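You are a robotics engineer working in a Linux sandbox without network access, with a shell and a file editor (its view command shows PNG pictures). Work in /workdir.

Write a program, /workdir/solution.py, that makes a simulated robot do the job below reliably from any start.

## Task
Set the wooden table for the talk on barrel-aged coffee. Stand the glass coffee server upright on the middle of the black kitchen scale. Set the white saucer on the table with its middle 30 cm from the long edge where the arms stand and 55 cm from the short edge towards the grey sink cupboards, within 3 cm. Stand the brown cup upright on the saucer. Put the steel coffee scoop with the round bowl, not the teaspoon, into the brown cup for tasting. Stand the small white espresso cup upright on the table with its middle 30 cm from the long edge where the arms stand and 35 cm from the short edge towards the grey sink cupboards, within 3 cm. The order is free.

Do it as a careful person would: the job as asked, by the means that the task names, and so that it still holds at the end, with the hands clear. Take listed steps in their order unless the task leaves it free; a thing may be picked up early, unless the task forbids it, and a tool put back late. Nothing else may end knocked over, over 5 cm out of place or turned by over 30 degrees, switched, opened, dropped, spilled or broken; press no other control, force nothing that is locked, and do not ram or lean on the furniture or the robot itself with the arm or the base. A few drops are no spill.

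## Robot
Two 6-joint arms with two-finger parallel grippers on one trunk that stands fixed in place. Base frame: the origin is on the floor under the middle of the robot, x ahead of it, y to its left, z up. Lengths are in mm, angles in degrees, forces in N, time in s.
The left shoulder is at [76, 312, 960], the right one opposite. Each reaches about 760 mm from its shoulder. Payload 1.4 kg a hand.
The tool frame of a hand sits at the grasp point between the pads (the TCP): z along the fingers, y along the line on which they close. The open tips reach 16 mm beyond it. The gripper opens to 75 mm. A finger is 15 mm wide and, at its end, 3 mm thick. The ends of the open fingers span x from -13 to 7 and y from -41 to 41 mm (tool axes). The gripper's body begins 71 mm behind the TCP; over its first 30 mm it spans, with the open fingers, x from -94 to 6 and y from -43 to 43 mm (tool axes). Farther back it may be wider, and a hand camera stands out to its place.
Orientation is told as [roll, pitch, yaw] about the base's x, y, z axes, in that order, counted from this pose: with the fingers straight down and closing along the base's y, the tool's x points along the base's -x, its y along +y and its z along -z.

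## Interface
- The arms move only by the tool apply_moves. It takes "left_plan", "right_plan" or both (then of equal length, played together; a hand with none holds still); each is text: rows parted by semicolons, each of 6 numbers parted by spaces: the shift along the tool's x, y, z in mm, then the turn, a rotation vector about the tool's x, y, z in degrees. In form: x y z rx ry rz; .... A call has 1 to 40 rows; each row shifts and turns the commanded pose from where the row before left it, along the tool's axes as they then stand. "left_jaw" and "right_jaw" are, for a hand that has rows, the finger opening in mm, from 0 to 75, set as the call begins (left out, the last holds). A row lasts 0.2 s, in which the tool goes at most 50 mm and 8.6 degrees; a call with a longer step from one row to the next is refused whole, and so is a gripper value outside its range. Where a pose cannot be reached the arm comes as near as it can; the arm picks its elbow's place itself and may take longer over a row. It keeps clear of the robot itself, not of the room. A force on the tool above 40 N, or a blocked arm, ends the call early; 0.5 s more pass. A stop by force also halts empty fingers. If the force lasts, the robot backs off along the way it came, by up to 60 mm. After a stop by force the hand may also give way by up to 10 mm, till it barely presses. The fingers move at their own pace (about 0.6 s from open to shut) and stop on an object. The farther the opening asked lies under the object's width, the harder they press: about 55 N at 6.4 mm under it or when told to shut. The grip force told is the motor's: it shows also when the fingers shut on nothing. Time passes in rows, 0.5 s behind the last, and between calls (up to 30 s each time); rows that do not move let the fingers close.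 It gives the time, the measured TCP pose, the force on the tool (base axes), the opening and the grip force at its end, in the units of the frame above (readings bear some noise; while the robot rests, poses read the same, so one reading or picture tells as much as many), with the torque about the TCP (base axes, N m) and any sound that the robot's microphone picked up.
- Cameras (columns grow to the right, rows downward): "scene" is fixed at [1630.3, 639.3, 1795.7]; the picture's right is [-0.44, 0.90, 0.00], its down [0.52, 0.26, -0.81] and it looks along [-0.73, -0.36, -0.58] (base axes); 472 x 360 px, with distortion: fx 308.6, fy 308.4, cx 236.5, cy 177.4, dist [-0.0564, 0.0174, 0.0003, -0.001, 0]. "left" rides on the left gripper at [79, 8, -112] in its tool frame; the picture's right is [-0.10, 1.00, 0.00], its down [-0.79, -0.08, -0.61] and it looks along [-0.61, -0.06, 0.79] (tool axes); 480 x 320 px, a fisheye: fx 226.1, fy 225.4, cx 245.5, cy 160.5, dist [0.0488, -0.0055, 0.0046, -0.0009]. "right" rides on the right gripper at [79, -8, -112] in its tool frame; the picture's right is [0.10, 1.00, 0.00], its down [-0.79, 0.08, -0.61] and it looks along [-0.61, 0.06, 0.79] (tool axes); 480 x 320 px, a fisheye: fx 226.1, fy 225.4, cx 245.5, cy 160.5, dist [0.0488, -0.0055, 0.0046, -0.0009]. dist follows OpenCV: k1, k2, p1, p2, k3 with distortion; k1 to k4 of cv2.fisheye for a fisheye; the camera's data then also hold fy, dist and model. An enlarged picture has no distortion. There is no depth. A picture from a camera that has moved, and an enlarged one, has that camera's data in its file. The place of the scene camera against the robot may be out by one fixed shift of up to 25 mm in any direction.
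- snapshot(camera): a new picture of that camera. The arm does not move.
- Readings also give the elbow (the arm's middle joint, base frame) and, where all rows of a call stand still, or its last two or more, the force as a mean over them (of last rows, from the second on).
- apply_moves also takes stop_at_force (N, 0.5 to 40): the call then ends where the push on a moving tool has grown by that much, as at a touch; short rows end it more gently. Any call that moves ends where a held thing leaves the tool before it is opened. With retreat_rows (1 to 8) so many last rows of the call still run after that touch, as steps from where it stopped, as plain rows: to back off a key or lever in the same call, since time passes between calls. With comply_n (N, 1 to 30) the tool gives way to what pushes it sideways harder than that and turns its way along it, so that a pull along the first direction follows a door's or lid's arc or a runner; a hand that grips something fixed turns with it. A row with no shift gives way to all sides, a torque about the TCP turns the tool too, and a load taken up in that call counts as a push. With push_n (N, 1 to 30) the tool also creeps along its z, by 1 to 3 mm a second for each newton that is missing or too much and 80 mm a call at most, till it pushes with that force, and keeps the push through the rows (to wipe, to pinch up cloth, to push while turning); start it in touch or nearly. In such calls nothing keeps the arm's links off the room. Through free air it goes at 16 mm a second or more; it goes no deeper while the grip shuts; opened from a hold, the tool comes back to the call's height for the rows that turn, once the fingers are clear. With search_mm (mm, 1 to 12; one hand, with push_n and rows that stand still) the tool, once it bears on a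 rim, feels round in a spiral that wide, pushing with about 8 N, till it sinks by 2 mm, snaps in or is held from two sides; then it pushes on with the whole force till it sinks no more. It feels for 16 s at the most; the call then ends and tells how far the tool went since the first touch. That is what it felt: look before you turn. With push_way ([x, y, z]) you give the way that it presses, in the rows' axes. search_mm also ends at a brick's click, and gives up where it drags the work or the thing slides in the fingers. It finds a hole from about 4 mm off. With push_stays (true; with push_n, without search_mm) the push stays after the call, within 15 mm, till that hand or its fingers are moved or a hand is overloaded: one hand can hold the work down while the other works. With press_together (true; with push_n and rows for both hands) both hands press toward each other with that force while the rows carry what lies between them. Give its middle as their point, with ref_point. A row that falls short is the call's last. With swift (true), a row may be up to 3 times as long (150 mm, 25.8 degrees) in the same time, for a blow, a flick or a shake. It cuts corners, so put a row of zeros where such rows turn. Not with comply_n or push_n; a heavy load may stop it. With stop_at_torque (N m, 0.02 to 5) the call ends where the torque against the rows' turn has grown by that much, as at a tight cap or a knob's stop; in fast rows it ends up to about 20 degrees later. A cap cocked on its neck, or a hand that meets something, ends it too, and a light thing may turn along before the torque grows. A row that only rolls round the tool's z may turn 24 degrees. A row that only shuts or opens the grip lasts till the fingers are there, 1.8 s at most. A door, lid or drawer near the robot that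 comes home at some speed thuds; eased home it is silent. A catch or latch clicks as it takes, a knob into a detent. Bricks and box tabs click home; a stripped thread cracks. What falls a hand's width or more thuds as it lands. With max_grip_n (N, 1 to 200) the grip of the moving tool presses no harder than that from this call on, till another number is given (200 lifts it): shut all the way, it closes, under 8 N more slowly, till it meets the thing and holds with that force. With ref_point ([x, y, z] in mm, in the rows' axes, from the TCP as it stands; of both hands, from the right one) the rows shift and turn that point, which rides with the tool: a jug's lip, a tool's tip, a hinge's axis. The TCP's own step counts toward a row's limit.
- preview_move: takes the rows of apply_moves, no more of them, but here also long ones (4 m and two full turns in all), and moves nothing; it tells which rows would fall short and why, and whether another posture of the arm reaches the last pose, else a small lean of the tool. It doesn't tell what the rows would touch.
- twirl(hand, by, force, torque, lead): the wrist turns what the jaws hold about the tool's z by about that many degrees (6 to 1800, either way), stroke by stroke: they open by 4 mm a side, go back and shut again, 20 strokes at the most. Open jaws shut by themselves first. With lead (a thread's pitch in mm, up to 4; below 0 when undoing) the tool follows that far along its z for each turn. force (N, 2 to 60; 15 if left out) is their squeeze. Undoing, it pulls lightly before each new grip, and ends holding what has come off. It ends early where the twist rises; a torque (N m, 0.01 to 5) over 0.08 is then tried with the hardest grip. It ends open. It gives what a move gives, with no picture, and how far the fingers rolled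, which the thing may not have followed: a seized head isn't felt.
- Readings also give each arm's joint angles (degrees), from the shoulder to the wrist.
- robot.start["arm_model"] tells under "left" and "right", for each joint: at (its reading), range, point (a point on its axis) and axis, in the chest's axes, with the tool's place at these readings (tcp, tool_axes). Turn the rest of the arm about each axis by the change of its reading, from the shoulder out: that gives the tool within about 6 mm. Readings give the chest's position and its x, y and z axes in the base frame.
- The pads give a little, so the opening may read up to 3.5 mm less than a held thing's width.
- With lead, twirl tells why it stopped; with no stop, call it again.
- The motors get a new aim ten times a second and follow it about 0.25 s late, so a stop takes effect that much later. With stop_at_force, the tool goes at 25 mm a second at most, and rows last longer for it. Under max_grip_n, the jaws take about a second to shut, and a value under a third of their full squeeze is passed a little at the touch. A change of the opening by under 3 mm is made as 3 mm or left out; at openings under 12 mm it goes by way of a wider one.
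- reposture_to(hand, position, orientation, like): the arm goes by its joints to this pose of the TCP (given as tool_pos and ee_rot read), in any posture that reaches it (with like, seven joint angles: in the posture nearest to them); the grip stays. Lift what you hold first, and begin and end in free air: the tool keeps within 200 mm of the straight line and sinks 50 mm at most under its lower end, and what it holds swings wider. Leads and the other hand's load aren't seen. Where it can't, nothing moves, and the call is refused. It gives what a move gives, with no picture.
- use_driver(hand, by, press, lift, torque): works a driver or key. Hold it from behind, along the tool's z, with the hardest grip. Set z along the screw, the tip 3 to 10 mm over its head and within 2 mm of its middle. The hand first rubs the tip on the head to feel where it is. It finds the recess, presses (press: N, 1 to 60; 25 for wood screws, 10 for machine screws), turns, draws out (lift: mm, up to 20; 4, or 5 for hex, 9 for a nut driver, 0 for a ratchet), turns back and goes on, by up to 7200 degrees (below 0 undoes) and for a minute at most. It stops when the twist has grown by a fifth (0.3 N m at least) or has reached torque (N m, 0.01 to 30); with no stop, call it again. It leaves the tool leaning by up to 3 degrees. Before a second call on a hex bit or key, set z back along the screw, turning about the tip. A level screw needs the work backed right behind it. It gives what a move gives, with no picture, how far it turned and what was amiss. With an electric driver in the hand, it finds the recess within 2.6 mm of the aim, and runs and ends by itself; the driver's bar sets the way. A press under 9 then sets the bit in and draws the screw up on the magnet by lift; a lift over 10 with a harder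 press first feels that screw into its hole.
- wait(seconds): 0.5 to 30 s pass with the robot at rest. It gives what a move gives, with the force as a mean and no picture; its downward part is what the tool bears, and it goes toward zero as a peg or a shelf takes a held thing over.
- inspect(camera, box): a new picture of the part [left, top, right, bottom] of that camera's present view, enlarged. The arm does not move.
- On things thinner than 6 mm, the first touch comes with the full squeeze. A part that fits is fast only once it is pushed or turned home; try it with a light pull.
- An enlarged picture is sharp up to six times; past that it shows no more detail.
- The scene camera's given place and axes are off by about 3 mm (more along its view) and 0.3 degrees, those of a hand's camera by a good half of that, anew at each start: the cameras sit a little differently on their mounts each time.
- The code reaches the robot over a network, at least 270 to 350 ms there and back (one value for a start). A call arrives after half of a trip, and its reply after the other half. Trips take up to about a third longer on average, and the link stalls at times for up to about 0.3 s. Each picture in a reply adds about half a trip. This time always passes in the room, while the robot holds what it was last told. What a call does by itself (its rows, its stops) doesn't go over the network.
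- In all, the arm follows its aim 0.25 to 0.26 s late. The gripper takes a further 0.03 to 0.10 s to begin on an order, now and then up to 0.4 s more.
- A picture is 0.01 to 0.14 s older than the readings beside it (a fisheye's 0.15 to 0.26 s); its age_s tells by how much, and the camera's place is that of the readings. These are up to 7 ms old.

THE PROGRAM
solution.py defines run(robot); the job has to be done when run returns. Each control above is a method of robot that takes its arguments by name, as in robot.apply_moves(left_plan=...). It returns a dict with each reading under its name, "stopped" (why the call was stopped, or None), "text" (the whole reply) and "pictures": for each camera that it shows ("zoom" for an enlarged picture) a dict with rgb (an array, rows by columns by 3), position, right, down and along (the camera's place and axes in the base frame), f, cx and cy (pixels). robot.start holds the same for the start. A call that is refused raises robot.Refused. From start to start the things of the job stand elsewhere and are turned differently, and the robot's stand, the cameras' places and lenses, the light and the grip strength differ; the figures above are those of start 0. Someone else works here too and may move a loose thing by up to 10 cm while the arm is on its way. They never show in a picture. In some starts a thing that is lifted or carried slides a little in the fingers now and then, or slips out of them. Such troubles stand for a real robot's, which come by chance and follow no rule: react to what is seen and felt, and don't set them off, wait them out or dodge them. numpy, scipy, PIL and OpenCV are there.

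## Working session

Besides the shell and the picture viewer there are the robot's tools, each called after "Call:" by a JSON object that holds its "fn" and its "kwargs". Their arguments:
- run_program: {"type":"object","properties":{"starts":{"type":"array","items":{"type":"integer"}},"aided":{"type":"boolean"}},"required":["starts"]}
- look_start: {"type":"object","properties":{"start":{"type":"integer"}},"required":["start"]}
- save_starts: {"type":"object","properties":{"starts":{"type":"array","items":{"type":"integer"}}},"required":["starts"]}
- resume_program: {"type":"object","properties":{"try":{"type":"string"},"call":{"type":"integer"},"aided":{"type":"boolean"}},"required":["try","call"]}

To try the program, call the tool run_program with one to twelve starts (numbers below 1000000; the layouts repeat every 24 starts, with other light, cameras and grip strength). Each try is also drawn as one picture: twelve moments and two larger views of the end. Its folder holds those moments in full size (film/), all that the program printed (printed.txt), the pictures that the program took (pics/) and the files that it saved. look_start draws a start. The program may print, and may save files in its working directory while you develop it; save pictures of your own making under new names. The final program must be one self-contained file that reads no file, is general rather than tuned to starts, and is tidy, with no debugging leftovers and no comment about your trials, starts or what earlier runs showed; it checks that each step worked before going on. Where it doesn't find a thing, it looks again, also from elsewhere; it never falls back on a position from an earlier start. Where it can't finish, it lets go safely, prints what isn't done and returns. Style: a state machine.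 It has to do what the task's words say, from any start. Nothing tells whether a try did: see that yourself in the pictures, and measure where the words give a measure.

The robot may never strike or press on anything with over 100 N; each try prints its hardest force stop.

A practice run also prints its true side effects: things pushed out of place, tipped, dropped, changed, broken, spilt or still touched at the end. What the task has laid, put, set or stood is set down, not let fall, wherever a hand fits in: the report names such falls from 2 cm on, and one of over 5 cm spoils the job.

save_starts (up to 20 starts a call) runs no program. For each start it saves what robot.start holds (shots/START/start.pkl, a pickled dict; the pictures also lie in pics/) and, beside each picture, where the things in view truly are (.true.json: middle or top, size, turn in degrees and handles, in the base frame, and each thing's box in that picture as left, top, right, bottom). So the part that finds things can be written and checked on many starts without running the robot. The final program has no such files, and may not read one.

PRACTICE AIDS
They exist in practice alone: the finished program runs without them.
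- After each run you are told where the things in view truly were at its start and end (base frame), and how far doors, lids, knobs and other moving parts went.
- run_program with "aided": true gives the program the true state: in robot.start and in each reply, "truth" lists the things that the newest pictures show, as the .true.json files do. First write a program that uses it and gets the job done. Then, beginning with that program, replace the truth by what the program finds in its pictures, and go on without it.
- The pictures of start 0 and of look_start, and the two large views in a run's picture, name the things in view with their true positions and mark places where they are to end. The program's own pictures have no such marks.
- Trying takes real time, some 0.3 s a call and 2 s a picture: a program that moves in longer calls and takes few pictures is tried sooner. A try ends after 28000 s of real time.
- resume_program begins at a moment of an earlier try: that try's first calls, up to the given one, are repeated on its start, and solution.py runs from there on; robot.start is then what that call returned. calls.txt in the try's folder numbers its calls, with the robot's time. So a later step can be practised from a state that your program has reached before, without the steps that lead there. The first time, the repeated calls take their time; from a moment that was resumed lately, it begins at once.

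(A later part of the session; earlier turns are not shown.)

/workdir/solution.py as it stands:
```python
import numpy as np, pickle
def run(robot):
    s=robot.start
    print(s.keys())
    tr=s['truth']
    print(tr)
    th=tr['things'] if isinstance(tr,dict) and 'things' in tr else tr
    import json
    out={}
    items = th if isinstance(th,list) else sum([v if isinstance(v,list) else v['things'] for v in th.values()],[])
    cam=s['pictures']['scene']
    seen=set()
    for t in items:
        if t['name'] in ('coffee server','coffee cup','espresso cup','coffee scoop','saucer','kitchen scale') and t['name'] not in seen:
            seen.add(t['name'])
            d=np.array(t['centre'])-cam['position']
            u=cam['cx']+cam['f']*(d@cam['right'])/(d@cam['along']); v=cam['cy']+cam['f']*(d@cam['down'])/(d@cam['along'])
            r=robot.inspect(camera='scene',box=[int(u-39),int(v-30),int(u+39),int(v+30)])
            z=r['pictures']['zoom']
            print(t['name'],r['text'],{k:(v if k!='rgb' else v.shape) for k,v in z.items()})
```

Call:
{"fn": "run_program", "kwargs": {"starts": [7,14], "aided": true}}

```text
start 7: the program ran to its end; ended at 3 s after 5 calls; force stops 0; side effects: none; picture: runs/003_start7/film.png
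truly, at the start (base frame, mm): coffee server middle [525.0, -143.0, 960.0], turned 1.0 degrees; kitchen scale pan top [738.0, 89.0, 918.0], turned -90.0 degrees; saucer middle [827.0, -166.0, 910.0], turned -78.0 degrees; tasting table top [900.0, -175.0, 900.0], turned -90.0 degrees; coffee cup middle [526.0, -296.0, 929.0], turned -5.0 degrees; espresso cup middle [538.0, -520.0, 922.0], turned -104.0 degrees; coffee scoop middle [443.0, 81.0, 912.0], turned 58.0 degrees; server lid middle [536.0, -143.0, 1017.0], turned 1.0 degrees; kitchen scale tare button middle [634.0, 34.0, 919.0], slid to -0.0 (shut 0.0, open 2.0)
truly, at the end (base frame, mm): coffee server middle [525.0, -143.0, 960.0], turned 1.0 degrees; kitchen scale pan top [738.0, 89.0, 918.0], turned -90.0 degrees; saucer middle [827.0, -166.0, 910.0], turned -78.0 degrees; tasting table top [900.0, -175.0, 900.0], turned -90.0 degrees; coffee cup middle [526.0, -296.0, 929.0], turned -5.0 degrees; espresso cup middle [538.0, -520.0, 922.0], turned -104.0 degrees; coffee scoop middle [443.0, 81.0, 912.0], turned 58.0 degrees; server lid middle [536.0, -143.0, 1017.0], turned 1.0 degrees; kitchen scale tare button middle [634.0, 34.0, 919.0], slid to -0.0 (shut 0.0, open 2.0)
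truly, parts that move: kitchen scale tare button slides from 0 (shut) to 2 (open) mm: -0 at the start, -0 to -0 on the way, -0 at the end
ame': 'tasting table', 'top': [900.0, -175.0, 900.0], 'size': [1165.0, 960.0], 'yaw': -90.0}, {'name': 'coffee cup', 'centre': [526.0, -296.0, 929.0], 'size': [125.0, 99.0, 59.0], 'yaw': -5.0, 'tilt': 0, 'foot_top_z': [900.0, 959.0], 'handles': [[469.0, -291.0, 934.0]]}, {'name': 'espresso cup', 'centre': [538.0, -520.0, 922.0], 'size': [93.0, 73.0, 44.0], 'yaw': -104.0, 'tilt': 0, 'foot_top_z': [900.0, 944.0], 'handles': [[549.0, -479.0, 925.0]]}, {'name': 'coffee scoop', 'centre': [443.0, 81.0, 912.0], 'size': [147.0, 40.0, 25.0], 'yaw': 58.0, 'tilt': 1, 'foot_top_z': [898.0, 925.0]}, {'name': 'server lid', 'centre': [536.0, -143.0, 1017.0], 'size': [79.0, 79.0, 22.0], 'yaw': 1.0, 'tilt': 0, 'foot_top_z': [1006.0, 1028.0]}, {'name': 'kitchen scale tare button', 'centre': [634.0, 34.0, 919.0], 'handles': [[634.0, 34.0, 921.0]], 'moves': 'slides', 'axis': [0.0, 0.0, -1.0], 'now': -0.0, 'shut_open': [0.0, 2.0]}]
coffee server 5.90 times; it has an f, cx and cy of its own {'position': array([ 106.5, -970.3, 1709.1]), 'right': array([ 0.698 , -0.7161,  0.    ]), 'down': array([-0.45  , -0.4386, -0.7779]), 'along': array([ 0.557 ,  0.5429, -0.6284]), 'f': 1932.3, 'cx': 743.1, 'cy': 127.2, 'age_s': 0.115, 'rgb': (357, 472, 3)}
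saucer 5.93 times; it has an f, cx and cy of its own {'position': array([ 106.5, -970.3, 1709.1]), 'right': array([ 0.698 , -0.7161,  0.    ]), 'down': array([-0.45  , -0.4386, -0.7779]), 'along': array([ 0.557 ,  0.5429, -0.6284]), 'f': 1943.3, 'cx': 345.9, 'cy': 264.1, 'age_s': 0.112, 'rgb': (357, 472, 3)}
coffee cup 5.91 times; it has an f, cx and cy of its own {'position': array([ 106.5, -970.3, 1709.1]), 'right': array([ 0.698 , -0.7161,  0.    ]), 'down': array([-0.45  , -0.4386, -0.7779]), 'along': array([ 0.557 ,  0.5429, -0.6284]), 'f': 1935.0, 'cx': 577.4, 'cy': -39.1, 'age_s': 0.095, 'rgb': (357, 472, 3)}
espresso cup 5.89 times; it has an f, cx and cy of its own {'position': array([ 106.5, -970.3, 1709.1]), 'right': array([ 0.698 , -0.7161,  0.    ]), 'down': array([-0.45  , -0.4386, -0.7779]), 'along': array([ 0.557 ,  0.5429, -0.6284]), 'f': 1929.6, 'cx': 280.1, 'cy': -257.4, 'age_s': 0.092, 'rgb': (357, 472, 3)}
coffee scoop 5.87 times; it has an f, cx and cy of its own {'position': array([ 106.5, -970.3, 1709.1]), 'right': array([ 0.698 , -0.7161,  0.    ]), 'down': array([-0.45  , -0.4386, -0.7779]), 'along': array([ 0.557 ,  0.5429, -0.6284]), 'f': 1921.5, 'cx': 1038.9, 'cy': 169.2, 'age_s': 0.089, 'rgb': (357, 472, 3)}

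start 14: the program ran to its end; ended at 3 s after 6 calls; force stops 0; side effects: none; picture: runs/003_start14/film.png
truly, at the start (base frame, mm): coffee server middle [493.0, 76.0, 960.0], turned -147.0 degrees; kitchen scale pan top [738.0, 259.0, 918.0], turned -90.0 degrees; saucer middle [783.0, -17.0, 910.0], turned 96.0 degrees; tasting table top [900.0, -75.0, 900.0], turned -90.0 degrees; coffee cup middle [531.0, -97.0, 929.0], turned 10.0 degrees; espresso cup middle [516.0, -232.0, 922.0], turned 86.0 degrees; coffee scoop middle [455.0, 288.0, 912.0], turned -101.0 degrees; server lid middle [484.0, 70.0, 1017.0], turned -147.0 degrees; kitchen scale middle [720.0, 259.0, 909.0], turned -90.0 degrees
truly, at the end (base frame, mm): coffee server middle [493.0, 76.0, 960.0], turned -147.0 degrees; kitchen scale pan top [738.0, 259.0, 918.0], turned -90.0 degrees; saucer middle [783.0, -17.0, 910.0], turned 96.0 degrees; tasting table top [900.0, -75.0, 900.0], turned -90.0 degrees; coffee cup middle [531.0, -97.0, 929.0], turned 10.0 degrees; espresso cup middle [516.0, -232.0, 922.0], turned 86.0 degrees; coffee scoop middle [455.0, 288.0, 912.0], turned -101.0 degrees; server lid middle [484.0, 70.0, 1017.0], turned -147.0 degrees; kitchen scale tare button middle [634.0, 204.0, 919.0], slid to -0.0 (shut 0.0, open 2.0); kitchen scale middle [720.0, 259.0, 909.0], turned -90.0 degrees
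truly, parts that move: kitchen scale tare button slides from 0 (shut) to 2 (open) mm: -0 at the start, -0 to -0 on the way, -0 at the end
': 'espresso cup', 'centre': [516.0, -232.0, 922.0], 'size': [93.0, 73.0, 44.0], 'yaw': 86.0, 'tilt': 0, 'foot_top_z': [900.0, 944.0], 'handles': [[514.0, -274.0, 925.0]]}, {'name': 'coffee scoop', 'centre': [455.0, 288.0, 912.0], 'size': [147.0, 40.0, 25.0], 'yaw': -101.0, 'tilt': 1, 'foot_top_z': [898.0, 925.0]}, {'name': 'server lid', 'centre': [484.0, 70.0, 1017.0], 'size': [79.0, 79.0, 22.0], 'yaw': -147.0, 'tilt': 0, 'foot_top_z': [1006.0, 1028.0]}, {'name': 'kitchen scale', 'centre': [720.0, 259.0, 909.0], 'size': [170.0, 220.0, 18.0], 'yaw': -90.0, 'tilt': 0, 'foot_top_z': [900.0, 918.0]}]
coffee server 5.90 times; it has an f, cx and cy of its own {'position': array([1098.2,  659. , 2071.4]), 'right': array([-0.9239,  0.3826,  0.    ]), 'down': array([ 0.3118,  0.7531, -0.5793]), 'along': array([-0.2216, -0.5353, -0.8151]), 'f': 2225.3, 'cx': -319.4, 'cy': 157.0, 'age_s': 0.066, 'rgb': (357, 472, 3)}
saucer 5.94 times; it has an f, cx and cy of its own {'position': array([1098.2,  659. , 2071.4]), 'right': array([-0.9239,  0.3826,  0.    ]), 'down': array([ 0.3118,  0.7531, -0.5793]), 'along': array([-0.2216, -0.5353, -0.8151]), 'f': 2237.9, 'cx': 185.1, 'cy': 73.9, 'age_s': 0.068, 'rgb': (357, 472, 3)}
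coffee cup 5.92 times; it has an f, cx and cy of its own {'position': array([1098.2,  659. , 2071.4]), 'right': array([-0.9239,  0.3826,  0.    ]), 'down': array([ 0.3118,  0.7531, -0.5793]), 'along': array([-0.2216, -0.5353, -0.8151]), 'f': 2231.6, 'cx': -124.1, 'cy': 312.0, 'age_s': 0.091, 'rgb': (357, 472, 3)}
espresso cup 5.91 times; it has an f, cx and cy of its own {'position': array([1098.2,  659. , 2071.4]), 'right': array([-0.9239,  0.3826,  0.    ]), 'down': array([ 0.3118,  0.7531, -0.5793]), 'along': array([-0.2216, -0.5353, -0.8151]), 'f': 2228.4, 'cx': -46.4, 'cy': 454.3, 'age_s': 0.104, 'rgb': (357, 472, 3)}
coffee scoop 5.84 times; it has an f, cx and cy of its own {'position': array([1098.2,  659. , 2071.4]), 'right': array([-0.9239,  0.3826,  0.    ]), 'down': array([ 0.3118,  0.7531, -0.5793]), 'along': array([-0.2216, -0.5353, -0.8151]), 'f': 2200.7, 'cx': -546.5, 'cy': -150.0, 'age_s': 0.107, 'rgb': (357, 472, 3)}
kitchen scale 5.87 times; it has an f, cx and cy of its own {'position': array([1098.2,  659. , 2071.4]), 'right': array([-0.9239,  0.3826,  0.    ]), 'down': array([ 0.3118,  0.7531, -0.5793]), 'along': array([-0.2216, -0.5353, -0.8151]), 'f': 2212.9, 'cx': -110.1, 'cy': -274.2, 'age_s': 0.053, 'rgb': (357, 472, 3)}
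```

```bash
cd /workdir; ls runs/* runs/003_start7/pics; cat runs/003_start7/calls.txt; cat > dev/mont.py <<'E'
import sys, cv2, numpy as np
out=sys.argv[1]; n=int(sys.argv[2]); fs=sys.argv[3:]
ims=[cv2.imread(f) for f in fs]
h=max(i.shape[0] for i in ims); w=max(i.shape[1] for i in ims)
rows=(len(ims)+n-1)//n
M=np.zeros((rows*h,n*w,3),np.uint8)
for k,i in enumerate(ims):
    i=i.copy(); cv2.putText(i,fs[k].split('/')[-1],(3,12),0,0.4,(0,255,0),1)
    M[k//n*h:k//n*h+i.shape[0],k%n*w:k%n*w+i.shape[1]]=i
cv2.imwrite(out,M)
E
python3 dev/mont.py dev/m.png 3 runs/003_start7/pics/*zoom*.png runs/003_start14/pics/*zoom*.png
```

```text
runs/003_start14:
calls.txt
film
film.png
pics
printed.txt
solution.py

runs/003_start7:
calls.txt
film
film.png
pics
printed.txt
solution.py

runs/003_start7/pics:
000_left.json
000_left.png
000_right.json
000_right.png
000_scene.json
000_scene.png
001_zoom.json
001_zoom.png
002_zoom.json
002_zoom.png
003_zoom.json
003_zoom.png
004_zoom.json
004_zoom.png
005_zoom.json
005_zoom.png
1 0.2 s inspect
2 0.7 s inspect
3 1.3 s inspect
4 1.8 s inspect
5 2.3 s inspect
```

View /workdir/dev/m.png

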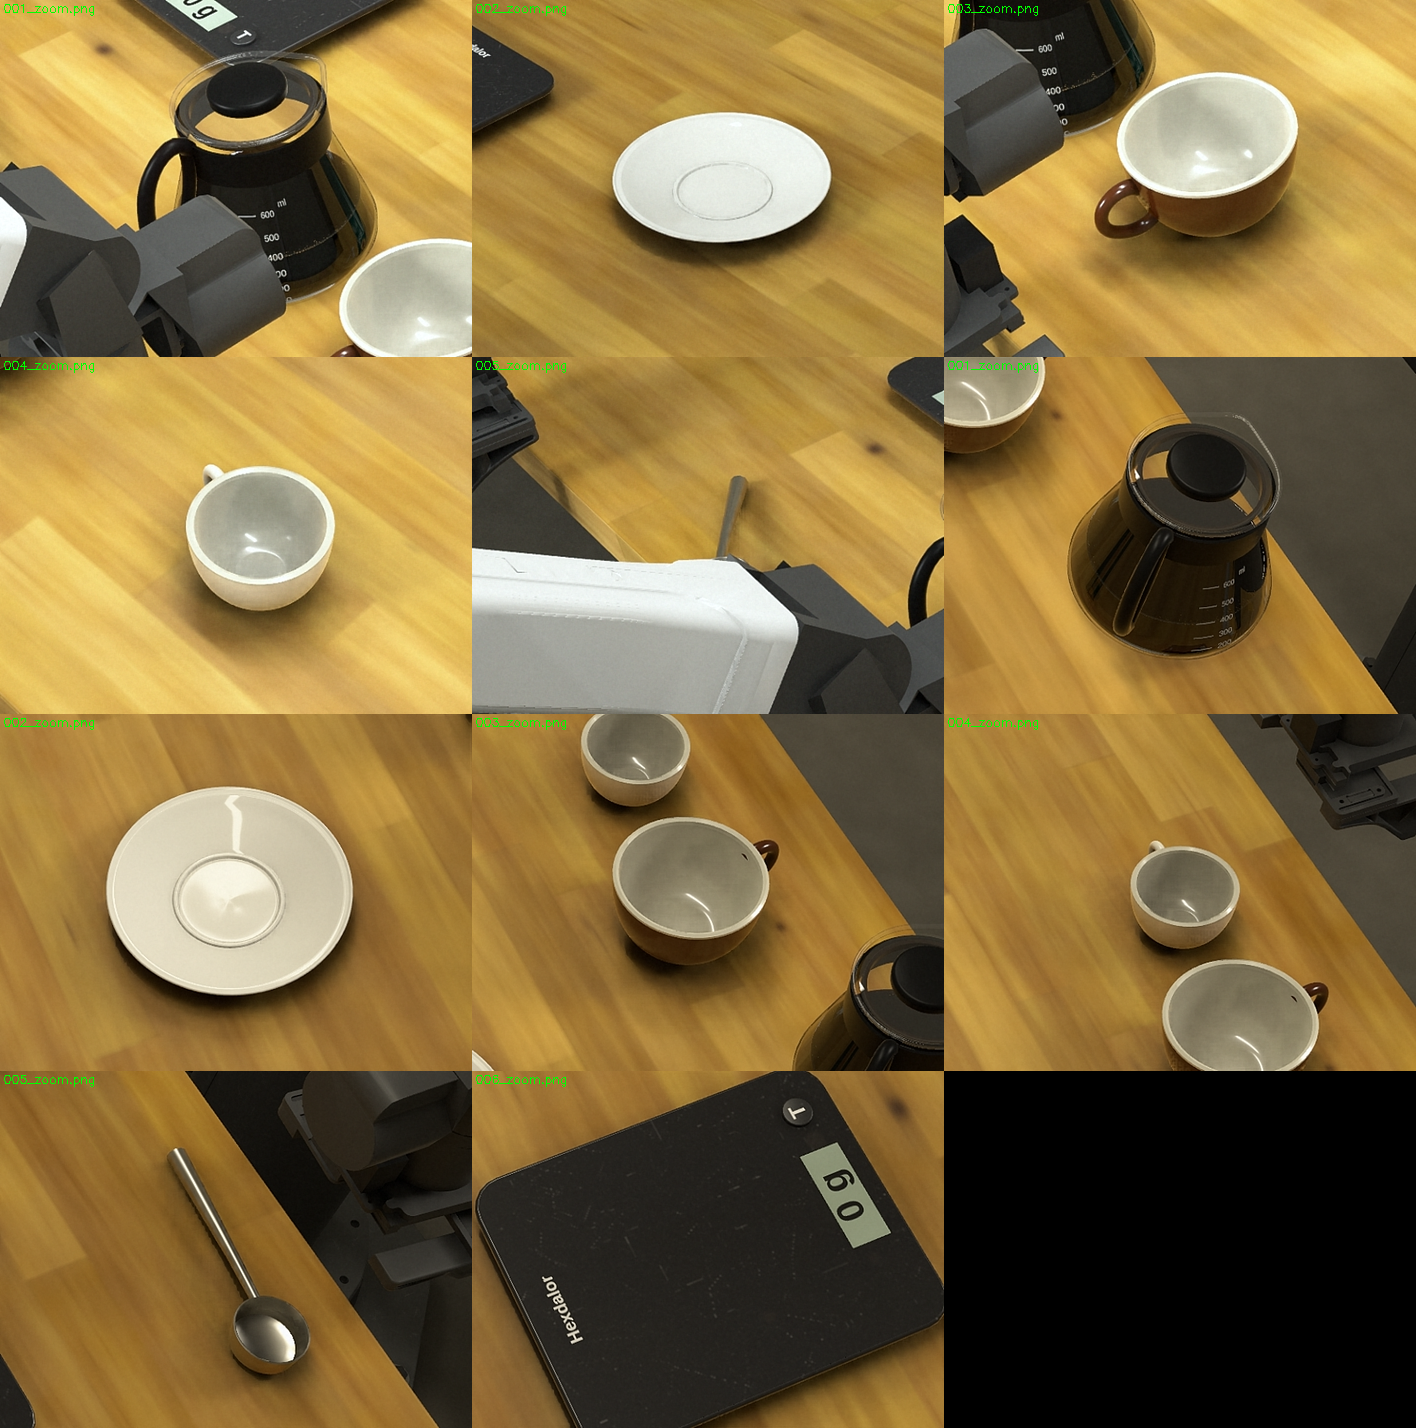

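```bash
cd /workdir; cat > dev/kin0.py <<'E'
import pickle, numpy as np
from scipy.spatial.transform import Rotation as Ro
np.set_printoptions(precision=2,suppress=True,linewidth=150)
for s in (0,7,11):
  d=pickle.load(open(f'shots/{s}/start.pkl','rb'))
  for h in ('left','right'):
    m=d['arm_model'][h]
    P=np.array(m['point']);A=np.array(m['axis']);at=np.array(m['at'])
    def fk(q):
        R=np.eye(3);t=np.zeros(3);pts=[];ax=[]
        for p,a,x in zip(P,A,q-at):
            pts.append(R@p+t);ax.append(R@a)
            r=Ro.from_rotvec(a*np.radians(x)).as_matrix()
            t=t+R@(p-r@p);R=R@r
        return R@np.array(m['tcp'])+t,R@np.array(m['tool_axes']).T,np.array(pts),np.array(ax)
    p,R,pts,ax=fk(np.array([0,0,0,90,0,90,0.]))
    print(s,h,p,R.T.ravel());print(np.hstack([pts,ax]))
E
python3 dev/kin0.py
```

```text
0 left [565.35 300.04 280.04] [-0.  0. -1.  0.  1.  0.  1. -0.  0.]
[[ 60.   300.   -40.9    0.     0.    -1.  ]
 [ 80.04 299.96   0.     0.     1.     0.  ]
 [ 80.04 299.96   0.     0.     0.     0.  ]
 [ 79.98 299.99 263.99   0.     1.     0.  ]
 [325.03 299.95 323.98   0.     1.     0.  ]
 [398.98 300.02 363.47  -0.     0.     1.  ]
 [434.33 300.04 323.98  -1.     0.    -0.  ]]
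0 right [ 565.26 -300.06  279.94] [-0.  0. -1.  0.  1.  0.  1. -0. -0.]
[[  60.   -300.    -40.9     0.      0.      1.  ]
 [  80.03 -300.      0.      0.      1.      0.  ]
 [  80.03 -300.      0.      0.      0.      0.  ]
 [  79.97 -299.94  263.99    0.      1.     -0.  ]
 [ 325.02 -300.03  323.96    0.      1.     -0.  ]
 [ 398.99 -299.99  363.48   -0.      0.     -1.  ]
 [ 434.32 -300.06  323.95    1.     -0.     -0.  ]]
7 left [565.33 300.   280.  ] [ 0.  0. -1.  0.  1. -0.  1. -0.  0.]
[[ 60.   300.   -40.9    0.     0.    -1.  ]
 [ 80.   300.02   0.     0.     1.     0.  ]
 [ 80.   300.02   0.     0.     0.     0.  ]
 [ 80.02 299.97 264.02   0.     1.     0.  ]
 [324.99 299.99 323.98   0.     1.     0.  ]
 [399.03 300.02 363.51  -0.     0.     1.  ]
 [434.29 299.98 323.98  -1.     0.    -0.  ]]
7 right [ 565.27 -300.09  280.04] [-0.  0. -1.  0.  1.  0.  1. -0.  0.]
[[  60.   -300.    -40.9     0.      0.      1.  ]
 [  80.   -299.99    0.      0.      1.      0.  ]
 [  80.   -299.99    0.      0.      0.      0.  ]
 [  80.02 -299.98  263.98    0.      1.      0.  ]
 [ 324.98 -299.98  324.02    0.      1.      0.  ]
 [ 399.   -300.06  363.5    -0.      0.     -1.  ]
 [ 434.29 -300.03  323.98    1.     -0.      0.  ]]
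11 left [565.34 299.93 280.  ] [ 0. -0. -1.  0.  1.  0.  1.  0.  0.]
[[ 60.   300.   -40.9    0.     0.    -1.  ]
 [ 80.01 299.97   0.    -0.     1.     0.  ]
 [ 80.01 299.97   0.     0.     0.     0.  ]
 [ 80.03 299.98 264.04  -0.     1.    -0.  ]
 [325.02 299.96 323.96  -0.     1.     0.  ]
 [398.98 300.01 363.49  -0.    -0.     1.  ]
 [434.33 300.02 324.01  -1.    -0.    -0.  ]]
11 right [ 565.25 -300.07  280.05] [ 0. -0. -1.  0.  1. -0.  1. -0.  0.]
[[  60.   -300.    -40.9     0.      0.      1.  ]
 [  80.04 -299.95    0.      0.      1.      0.  ]
 [  80.04 -299.95    0.      0.      0.      0.  ]
 [  80.   -299.99  263.97    0.      1.     -0.  ]
 [ 324.98 -300.01  324.      0.      1.     -0.  ]
 [ 398.95 -299.99  363.49    0.     -0.     -1.  ]
 [ 434.28 -300.01  324.06    1.     -0.      0.  ]]
```

```bash
cd /workdir; cat > dev/x_lib.py <<'E'
import numpy as np, pickle, cv2
from scipy.spatial.transform import Rotation as Ro
np.set_printoptions(precision=1,suppress=True,linewidth=170)
DOWN=np.diag([-1.,1,-1])
R00=np.array([[0,0,1.],[0,1,0],[-1,0,0]])
def rot(ax,deg): return Ro.from_euler(ax,deg,degrees=True).as_matrix()
def pose(R,p):
    T=np.eye(4);T[:3,:3]=R;T[:3,3]=p;return T
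def read(r,h): return pose(rot('xyz',r[h+'_ee_rot'])@DOWN,r[h+'_tool_pos'])
BASE={'left':np.array([60,300,960.]),'right':np.array([60,-300,960.])}
def fk(h,a):
    R1=rot('z',a[0]);p=BASE[h]+R1@[20,0,0]
    p=p+R1@rot('y',a[1])@[0,0,264]
    p=p+R1@rot('y',a[1]+a[2])@[245,0,60]
    R4=R1@rot('y',a[1]+a[2]+a[3]);p=p+R4@[74,0,0]
    R=R4@rot('z',a[4])@rot('x',a[5])@R00
    return pose(R,p+R@[44,0,166.3])
def ik(h,T):
    R=T[:3,:3];W=T[:3,3]-R@[44,0,166.3]-BASE[h]
    a1=np.degrees(np.arctan2(W[1],W[0]));M=rot('z',-a1)@R@R00.T
    ph,a5,a6=Ro.from_matrix(M).as_euler('YZX',degrees=True)
    u=np.hypot(W[0],W[1])-20-74*np.cos(np.radians(ph));w=W[2]+74*np.sin(np.radians(ph))
    L1,L2=264,np.hypot(245,60);d=np.hypot(u,w)
    if d>L1+L2-1: return None
    a2=np.degrees(np.arctan2(u,w)-np.arccos((L1**2+d*d-L2**2)/(2*L1*d)))
    e=np.array([u,w])-264*np.array([np.sin(np.radians(a2)),np.cos(np.radians(a2))])
    f=-np.degrees(np.arctan2(e[1],e[0]))+np.degrees(np.arctan2(60,245))
    return np.array([a1,a2,f-a2,ph-f,a5,a6])
def canon(r,h):
    q=r[h+'_joint angles'];s=-1 if h=='left' else 1
    return np.array([s*q[0],q[1],q[3]-90,q[4],-s*(q[5]-90),s*q[6]])
def tool(az,tilt,roll=0): return rot('z',az)@rot('y',-tilt)@DOWN@rot('z',roll)
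def delta(A,B):
    D=np.linalg.inv(A)@B
    return np.r_[D[:3,3],Ro.from_matrix(D[:3,:3]).as_rotvec(degrees=True)]
LOG=[]
class Arm:
    def __init__(s,robot,h):
        s.r=robot;s.h=h;s.cmd=read(robot.start,h);s.last=robot.start
    def send(s,Ts,jaw=None,**kw):
        rows=[];A=s.cmd
        for B in Ts:
            rows.append(' '.join('%.2f'%v for v in delta(A,B)));A=B
        for i in range(0,len(rows),40):
            k=dict(kw);k[s.h+'_plan']=';'.join(rows[i:i+40])
            if jaw is not None:k[s.h+'_jaw']=jaw
            r=s.r.apply_moves(**k)
        s.cmd=A;s.last=r;T=read(r,s.h)
        print(s.h,'t',r['clock'],'cmd',A[:3,3],'err',T[:3,3]-A[:3,3],delta(A,T)[3:],'qerr',canon(r,s.h)-ik(s.h,A),'F',r[s.h+'_wrist_force'],'M',r[s.h+'_wrist_torque'],'gap',r[s.h+'_finger_gap'],r[s.h+'_grip_force'],r['stopped'],list(r['pictures']))
        LOG.append(r)
        return r
    def line(s,T,step=40,ang=7,hold=0,**kw):
        d=delta(s.cmd,T);n=max(1,int(np.ceil(max(np.linalg.norm(d[:3])/step,np.linalg.norm(d[3:])/ang))))
        Ts=[s.cmd@pose(Ro.from_rotvec(d[3:]*k/n,degrees=True).as_matrix(),d[:3]*k/n) for k in range(1,n+1)]
        return s.send(Ts+[T]*hold,**kw)
    def joint(s,T,**kw):
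        a,b=ik(s.h,s.cmd),ik(s.h,T)
        for n in range(1,200):
            Ts=[fk(s.h,a+(b-a)*k/n) for k in range(n+1)]
            ds=np.array([delta(A,B) for A,B in zip(Ts,Ts[1:])])
            if np.linalg.norm(ds[:,:3],axis=1).max()<42 and np.linalg.norm(ds[:,3:],axis=1).max()<7.5:break
        return s.send(Ts[1:],**kw)
def things(r): return {t['name']:t for t in r['truth']}
E
cat > dev/x1.py <<'E'
def run(robot):
    s=robot.start
    L=Arm(robot,'left');R=Arm(robot,'right')
    for a in (L,R): print(canon(s,a.h),ik(a.h,a.cmd))
    for a in (L,R):
        T=a.cmd.copy();T[2,3]=1020
        r=a.line(T)
    print(r['text'])
    L.send([L.cmd]);L.send([L.cmd]);L.send([L.cmd]*3)
    for a,sg in ((L,1),(R,-1)):
        for (x,y,z,az,tl,ro) in [(330,330,1120,0,30,0),(450,330,1120,0,30,0),(550,250,1100,-10,45,0),(650,150,1080,-20,55,0),(650,150,1080,-20,55,80),(550,250,1100,-10,45,-80),(450,330,1120,0,30,0),(200,400,1100,30,20,0)]:
            r=a.joint(pose(tool(sg*az,tl,sg*ro),[x,sg*y,z]))
            if a.h not in r['pictures']: LOG.append(robot.snapshot(camera=a.h))
    for y in (0,90,180,270):
        for x in (0,118,236,354):
            LOG.append(robot.inspect(camera='scene',box=[x,y,x+118,y+90]))
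    pickle.dump(LOG,open('log.pkl','wb'))
E
cat dev/x_lib.py dev/x1.py > solution.py
```

```text
(no output)
```

Call:
{"fn": "run_program", "kwargs": {"starts": [14], "aided": true}}

```text
start 14: the program ran to its end; ended at 64 s after 53 calls; force stops 0; side effects: none; picture: runs/004_start14/film.png
truly, at the start (base frame, mm): coffee server middle [493.0, 76.0, 960.0], turned -147.0 degrees; kitchen scale pan top [738.0, 259.0, 918.0], turned -90.0 degrees; saucer middle [783.0, -17.0, 910.0], turned 96.0 degrees; tasting table top [900.0, -75.0, 900.0], turned -90.0 degrees; coffee cup middle [531.0, -97.0, 929.0], turned 10.0 degrees; espresso cup middle [516.0, -232.0, 922.0], turned 86.0 degrees; coffee scoop middle [455.0, 288.0, 912.0], turned -101.0 degrees; server lid middle [484.0, 70.0, 1017.0], turned -147.0 degrees; kitchen scale middle [720.0, 259.0, 909.0], turned -90.0 degrees
truly, at the end (base frame, mm): coffee server middle [493.0, 76.0, 960.0], turned -147.0 degrees; kitchen scale pan top [738.0, 259.0, 918.0], turned -90.0 degrees; saucer middle [783.0, -17.0, 910.0], turned 96.0 degrees; tasting table top [900.0, -75.0, 900.0], turned -90.0 degrees; coffee cup middle [531.0, -97.0, 929.0], turned 10.0 degrees; espresso cup middle [516.0, -232.0, 922.0], turned 86.0 degrees; coffee scoop middle [455.0, 288.0, 912.0], turned -101.0 degrees; server lid middle [484.0, 70.0, 1017.0], turned -147.0 degrees
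truly, parts that move: kitchen scale tare button slides from 0 (shut) to 2 (open) mm: -0 at the start, -0 to -0 on the way, -0 at the end
 0.4] F [-7.9, 0.4, -7.4] M [-0.01, -0.1, -0.08] gap 75.0 0.0 None []
left t 12.7 cmd [ 550.  250. 1100.] err [-2.   4.2  4.6] [-0.4 -0.4  0.1] qerr [ 0.4 -0.6  0.1  0.2  0.1  0.4] F [2.5, 0.5, 3.8] M [0.06, 0.11, 0.02] gap 75.0 0.1 None []
left t 15.2 cmd [ 650.  150. 1080.] err [-2.2  4.1  1.5] [-0.4 -0.4 -0.2] qerr [ 0.3 -2.6  4.7 -2.5  0.2 -0. ] F [1.0, -0.1, 0.9] M [-0.01, 0.06, 0.08] gap 75.0 0.0 None []
left t 18.8 cmd [ 650.  150. 1080.] err [ 1.5  0.9 -8. ] [ 0.7  0.1 -0.6] qerr [ 0.2  0.7 -0.1  0.1 -0.2 -0.5] F [9.6, -3.4, 3.0] M [-0.05, 0.12, -0.03] gap 75.0 0.1 None []
left t 24.7 cmd [ 550.  250. 1100.] err [ 3.9 -1.6 -3.4] [-0.3 -0.2  0.3] qerr [-0.4  1.  -0.8  0.1  0.5  0.1] F [-1.4, -0.6, -1.9] M [0.11, -0.11, 0.0] gap 75.0 0.0 None []
left t 28.1 cmd [ 450.  330. 1120.] err [ 0.  -3.6 -1.4] [ 0.6  0.1 -0.1] qerr [-0.4 -0.1  0.6 -0.3 -0.3 -0.4] F [0.6, -0.2, 1.2] M [-0.03, -0.01, 0.0] gap 75.0 0.0 None []
left t 31.0 cmd [ 200.  400. 1100.] err [34.7  3.7 10.6] [ 1.4 -1.8  3.5] qerr [-4.8  5.6 -5.7 -1.6  0.2 -1. ] F [2.5, -0.2, 2.7] M [0.02, -0.07, 0.08] gap 75.0 0.0 None []
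right t 33.3 cmd [ 330. -330. 1120.] err [-0.1  0.7 -4.6] [0.2 1.1 0.1] qerr [ 0.4  0.5  0.4  0.2 -0.6  0.4] F [-1.4, 2.6, -5.1] M [-0.04, -0.04, -0.12] gap 75.0 0.1 None []
right t 35.2 cmd [ 450. -330. 1120.] err [-1.2 -0.1 -0.1] [-0.2 -0.1 -0.1] qerr [-0.1 -0.4  0.7 -0.3  0.2 -0.2] F [-3.4, -0.7, -1.3] M [0.04, 0.01, 0.05] gap 75.0 0.0 None []
right t 37.4 cmd [ 550. -250. 1100.] err [ 1.  -1.9  5.2] [ 0.2 -0.4 -0.1] qerr [-0.1  0.3 -1.4  0.7 -0.1 -0.1] F [3.3, 0.2, 4.0] M [-0.06, 0.09, -0.04] gap 75.0 0.1 None []
right t 39.5 cmd [ 650. -150. 1080.] err [-3.9 -0.7  2.9] [0.5 0.3 0.3] qerr [ 0.1 -0.9  0.8  0.3 -0.6  0.3] F [-10.6, -3.5, -5.1] M [-0.01, 0.02, -0.02] gap 75.0 0.1 None []
right t 43.0 cmd [ 650. -150. 1080.] err [ 1.6 -0.1 -7.5] [-0.8 -0.   0.8] qerr [-0.2  0.8 -0.4  0.3  0.3  0.6] F [7.0, 1.8, 3.0] M [0.02, 0.06, 0.01] gap 75.0 0.1 None []
right t 49.0 cmd [ 550. -250. 1100.] err [ 4.   1.9 -2.1] [-0.1 -0.  -0.5] qerr [ 0.3  0.7 -0.5 -0.5 -0.2 -0.3] F [4.0, 0.7, 1.5] M [-0.1, -0.08, -0.03] gap 75.0 0.2 None []
right t 52.3 cmd [ 450. -330. 1120.] err [-0.7  3.9 -1.5] [-0.5  0.1  0.3] qerr [ 0.4 -0.4  0.9 -0.4  0.3  0.6] F [-5.7, 1.3, -7.3] M [0.06, -0.05, 0.01] gap 75.0 0.0 None []
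right t 55.3 cmd [ 200. -400. 1100.] err [22.7 -1.2  5. ] [-0.9 -1.4 -2.4] qerr [ 3.7  3.  -2.7 -1.8 -0.3  1.1] F [2.7, 1.1, 2.4] M [0.02, -0.02, 0.02] gap 75.0 0.1 None []
```

```bash
cd /workdir; ls runs; d=$(ls -d runs/* | tail -1); cat $d/printed.txt; ls $d $d/pics
```

```text
003_start14
003_start7
004_start14
[-0.3  7.8 28.3 53.8  0.4  0.2] [-0.3  7.8 28.3 53.8  0.4  0.2]
[ 0.3  8.  28.3 53.7  0.2 -0.2] [ 0.3  8.  28.3 53.7  0.2 -0.2]
left t 1.5 cmd [ 305.7  300.  1020. ] err [ 2.   0.2 -2.4] [ 0.   0.4 -0.1] qerr [ 0.   0.7 -0.2 -0.2  0.   0. ] F [-2.6, -1.1, -3.6] M [-0.01, -0.05, 0.05] gap 75.0 0.0 None []
right t 3.1 cmd [ 305.6 -298.5 1020. ] err [-0.7  0.9 -3.8] [ 0.   0.5 -0.1] qerr [ 0.1  0.2  0.8 -0.5  0.   0. ] F [-2.7, -0.5, -3.1] M [-0.03, -0.08, 0.05] gap 75.0 0.2 None []
clock: 3.1
left_tool_pos: [307.6, 300.1, 1017.8]
left_ee_rot: [0.4, 0.3, -0.4]
left_wrist_force: [-1.3, -0.7, -2.6]
left_wrist_torque: [0.02, -0.03, 0.03]
left_finger_gap: 75.0
left_grip_force: 0.0
left_joint angles: [0.3, 5.0, 0.0, 90.8, 84.5, 90.4, -0.2]
left_elbow: [103.0, 300.0, 1223.1]
right_tool_pos: [304.9, -297.6, 1016.2]
right_ee_rot: [0.2, 0.5, 0.6]
right_wrist_force: [-2.7, -0.5, -3.1]
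right_wrist_torque: [-0.03, -0.08, 0.05]
right_finger_gap: 75.0
right_grip_force: 0.2
right_joint angles: [0.4, 4.6, 0.0, 91.7, 84.2, 89.8, -0.2]
right_elbow: [100.9, -300.1, 1223.1]
right joints allow a turn about the tool's z of: [120.0, -120.0]
chest position: [0.1, -0.1, 960.1]
chest axes: [[1.0, 0.0, 0.0], [0.0, 1.0, 0.0], [0.0, 0.0, 1.0]]
left t 4.1 cmd [ 305.7  300.  1020. ] err [ 2.   0.1 -2.2] [ 0.   0.4 -0.1] qerr [ 0.   0.7 -0.2 -0.1  0.   0. ] F [-1.0, -0.9, -1.3] M [-0.01, -0.01, 0.05] gap 75.0 0.1 None []
left t 5.2 cmd [ 305.7  300.  1020. ] err [ 2.   0.1 -2.1] [ 0.   0.4 -0.1] qerr [ 0.   0.7 -0.2 -0.1  0.   0. ] F [-0.8, -0.9, -2.4] M [0.0, -0.02, 0.03] gap 75.0 0.1 None []
left t 6.6 cmd [ 305.7  300.  1020. ] err [ 2.1  0.1 -2.1] [ 0.   0.4 -0.1] qerr [ 0.   0.7 -0.2 -0.1  0.   0. ] F [-1.4, -0.3, -1.8] M [0.01, -0.02, 0.01] gap 75.0 0.0 None []
left t 8.7 cmd [ 330.  330. 1120.] err [-0.9 -0.6 -4.6] [ 0.1  1.  -0.1] qerr [-0.2  0.2  0.7  0.1  0.2 -0.2] F [-1.2, -2.4, -5.6] M [-0.01, -0.03, 0.1] gap 75.0 0.1 None []
left t 10.6 cmd [ 450.  330. 1120.] err [-0.1  0.2  0.1] [0.2 0.  0.3] qerr [ 0.1 -0.  -0.  -0.  -0.3  0.4] F [-7.9, 0.4, -7.4] M [-0.01, -0.1, -0.08] gap 75.0 0.0 None []
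left t 12.7 cmd [ 550.  250. 1100.] err [-2.   4.2  4.6] [-0.4 -0.4  0.1] qerr [ 0.4 -0.6  0.1  0.2  0.1  0.4] F [2.5, 0.5, 3.8] M [0.06, 0.11, 0.02] gap 75.0 0.1 None []
left t 15.2 cmd [ 650.  150. 1080.] err [-2.2  4.1  1.5] [-0.4 -0.4 -0.2] qerr [ 0.3 -2.6  4.7 -2.5  0.2 -0. ] F [1.0, -0.1, 0.9] M [-0.01, 0.06, 0.08] gap 75.0 0.0 None []
left t 18.8 cmd [ 650.  150. 1080.] err [ 1.5  0.9 -8. ] [ 0.7  0.1 -0.6] qerr [ 0.2  0.7 -0.1  0.1 -0.2 -0.5] F [9.6, -3.4, 3.0] M [-0.05, 0.12, -0.03] gap 75.0 0.1 None []
left t 24.7 cmd [ 550.  250. 1100.] err [ 3.9 -1.6 -3.4] [-0.3 -0.2  0.3] qerr [-0.4  1.  -0.8  0.1  0.5  0.1] F [-1.4, -0.6, -1.9] M [0.11, -0.11, 0.0] gap 75.0 0.0 None []
left t 28.1 cmd [ 450.  330. 1120.] err [ 0.  -3.6 -1.4] [ 0.6  0.1 -0.1] qerr [-0.4 -0.1  0.6 -0.3 -0.3 -0.4] F [0.6, -0.2, 1.2] M [-0.03, -0.01, 0.0] gap 75.0 0.0 None []
left t 31.0 cmd [ 200.  400. 1100.] err [34.7  3.7 10.6] [ 1.4 -1.8  3.5] qerr [-4.8  5.6 -5.7 -1.6  0.2 -1. ] F [2.5, -0.2, 2.7] M [0.02, -0.07, 0.08] gap 75.0 0.0 None []
right t 33.3 cmd [ 330. -330. 1120.] err [-0.1  0.7 -4.6] [0.2 1.1 0.1] qerr [ 0.4  0.5  0.4  0.2 -0.6  0.4] F [-1.4, 2.6, -5.1] M [-0.04, -0.04, -0.12] gap 75.0 0.1 None []
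right t 35.2 cmd [ 450. -330. 1120.] err [-1.2 -0.1 -0.1] [-0.2 -0.1 -0.1] qerr [-0.1 -0.4  0.7 -0.3  0.2 -0.2] F [-3.4, -0.7, -1.3] M [0.04, 0.01, 0.05] gap 75.0 0.0 None []
right t 37.4 cmd [ 550. -250. 1100.] err [ 1.  -1.9  5.2] [ 0.2 -0.4 -0.1] qerr [-0.1  0.3 -1.4  0.7 -0.1 -0.1] F [3.3, 0.2, 4.0] M [-0.06, 0.09, -0.04] gap 75.0 0.1 None []
right t 39.5 cmd [ 650. -150. 1080.] err [-3.9 -0.7  2.9] [0.5 0.3 0.3] qerr [ 0.1 -0.9  0.8  0.3 -0.6  0.3] F [-10.6, -3.5, -5.1] M [-0.01, 0.02, -0.02] gap 75.0 0.1 None []
right t 43.0 cmd [ 650. -150. 1080.] err [ 1.6 -0.1 -7.5] [-0.8 -0.   0.8] qerr [-0.2  0.8 -0.4  0.3  0.3  0.6] F [7.0, 1.8, 3.0] M [0.02, 0.06, 0.01] gap 75.0 0.1 None []
right t 49.0 cmd [ 550. -250. 1100.] err [ 4.   1.9 -2.1] [-0.1 -0.  -0.5] qerr [ 0.3  0.7 -0.5 -0.5 -0.2 -0.3] F [4.0, 0.7, 1.5] M [-0.1, -0.08, -0.03] gap 75.0 0.2 None []
right t 52.3 cmd [ 450. -330. 1120.] err [-0.7  3.9 -1.5] [-0.5  0.1  0.3] qerr [ 0.4 -0.4  0.9 -0.4  0.3  0.6] F [-5.7, 1.3, -7.3] M [0.06, -0.05, 0.01] gap 75.0 0.0 None []
right t 55.3 cmd [ 200. -400. 1100.] err [22.7 -1.2  5. ] [-0.9 -1.4 -2.4] qerr [ 3.7  3.  -2.7 -1.8 -0.3  1.1] F [2.7, 1.1, 2.4] M [0.02, -0.02, 0.02] gap 75.0 0.1 None []
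runs/004_start14:
calls.txt
film
film.png
log.pkl
pics
printed.txt
solution.py

runs/004_start14/pics:
000_left.json
000_left.png
000_right.json
000_right.png
000_scene.json
000_scene.png
008_left.json
008_left.png
011_left.json
011_left.png
013_left.json
013_left.png
015_left.json
015_left.png
018_left.json
018_left.png
021_left.json
021_left.png
023_left.json
023_left.png
026_left.json
026_left.png
028_right.json
028_right.png
030_right.json
030_right.png
033_right.json
033_right.png
035_right.json
035_right.png
038_right.json
038_right.png
041_right.json
041_right.png
043_right.json
043_right.png
046_right.json
046_right.png
047_zoom.json
047_zoom.png
048_zoom.json
048_zoom.png
049_zoom.json
049_zoom.png
050_zoom.json
050_zoom.png
051_zoom.json
051_zoom.png
052_zoom.json
052_zoom.png
053_zoom.json
053_zoom.png
054_zoom.json
054_zoom.png
055_zoom.json
055_zoom.png
056_zoom.json
056_zoom.png
058_zoom.json
058_zoom.png
059_zoom.json
059_zoom.png
060_zoom.json
060_zoom.png
061_zoom.json
061_zoom.png
062_zoom.json
062_zoom.png
063_zoom.json
063_zoom.png
```

```bash
cd /workdir; d=runs/004_start14/pics; python3 dev/mont.py dev/m.png 3 $d/0{08,11,13,15,18,21}_left.png $d/0{28,30,33,35,38,41}_right.png
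```

```text
(no output)
```

View /workdir/dev/m.png

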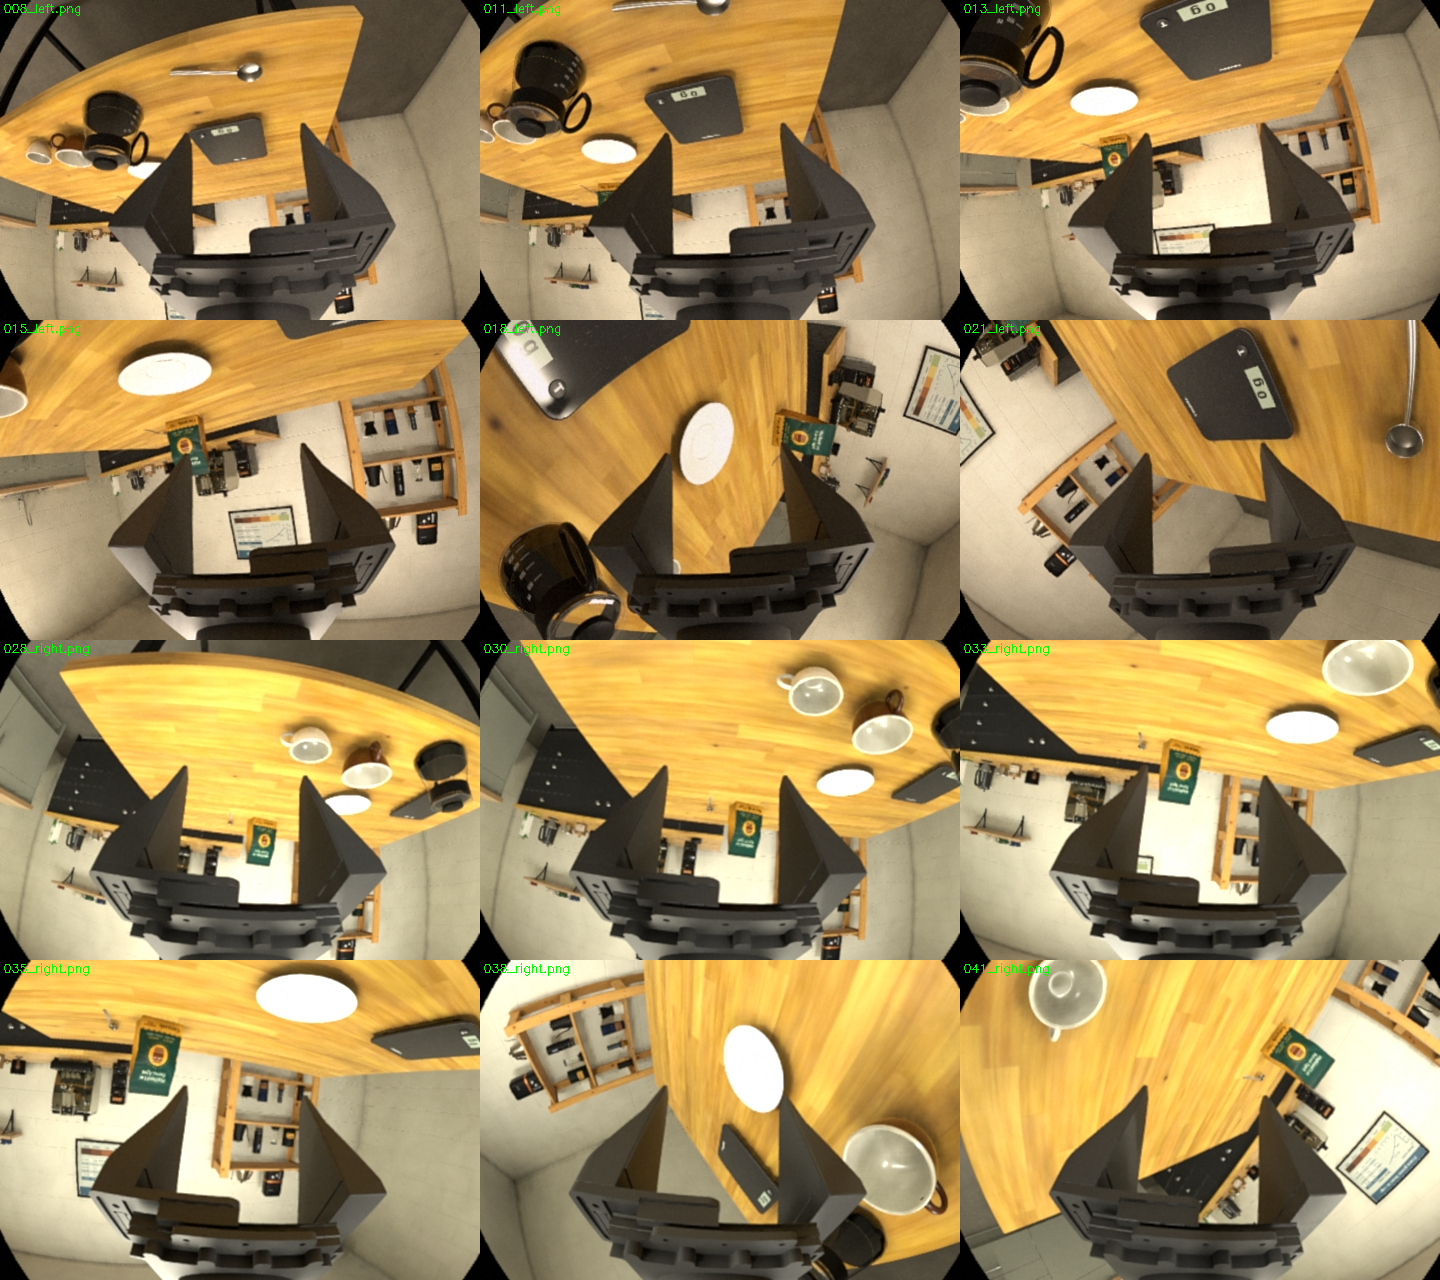

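```bash
cd /workdir; cat > dev/v0.py <<'E'
import numpy as np, cv2, pickle, json
from scipy.spatial.transform import Rotation as Ro
np.set_printoptions(precision=1,suppress=True,linewidth=170)
def campose(c):
    T=np.eye(4);R=np.array([c['right'],c['down'],c['along']],float).T
    u,s,v=np.linalg.svd(R);T[:3,:3]=u@v;T[:3,3]=c['position'];return T
def project(c,P,T=None):
    T=campose(c) if T is None else T
    X=(P-T[:3,3])@T[:3,:3];x,y,z=X[...,0],X[...,1],X[...,2]
    m=c.get('model')
    if m=='fisheye':
        r=np.hypot(x,y)+1e-9;th=np.arctan2(r,z);k=c['dist'];t2=th*th
        s=th*(1+t2*(k[0]+t2*(k[1]+t2*(k[2]+t2*k[3]))))/r;a,b=x*s,y*s
    else:
        a,b=x/z,y/z
        if m=='radial':
            k=c['dist'];r2=a*a+b*b;s=1+r2*(k[0]+r2*(k[1]+r2*k[4]))
            a,b=a*s+2*k[2]*a*b+k[3]*(r2+2*a*a),b*s+k[2]*(r2+2*b*b)+2*k[3]*a*b
    return np.stack([c['cx']+c['f']*a,c['cy']+c.get('fy',c['f'])*b],-1)
def ortho(c,x0,x1,y0,y1,res=1.,z=900,T=None):
    X,Y=np.meshgrid(np.arange(x0,x1,res),np.arange(y0,y1,res),indexing='ij')
    uv=project(c,np.stack([X,Y,X*0+z],-1),T).astype(np.float32)
    return cv2.remap(c['rgb'],uv[...,0],uv[...,1],cv2.INTER_LINEAR)
def load(p):
    c=json.load(open(p+'.json'));c['rgb']=cv2.imread(p+'.png')[:,:,::-1].copy();return c
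E
cat > dev/t1.py <<'E'
import sys;sys.path.insert(0,'dev')
from v0 import *
import glob
d='runs/004_start14/pics/'
B=(350,1000,-750,600)
M=None
for f in sorted(glob.glob(d+'*zoom.png')):
    o=ortho(load(f[:-4]),*B)
    M=o if M is None else np.maximum(M,o)
o=ortho(load(d+'011_left'),*B)
cv2.imwrite('dev/m.png',np.vstack([M,o])[:,:,::-1])
E
python3 dev/t1.py; cat runs/004_start14/pics/047_zoom.json
```

```text
{"position": [1098.2, 659.0, 2071.4], "right": [-0.9239, 0.3826, 0.0], "down": [0.3118, 0.7531, -0.5793], "along": [-0.2216, -0.5353, -0.8151], "f": 1422.5, "cx": 919.7, "cy": 689.6, "age_s": 0.085}
```

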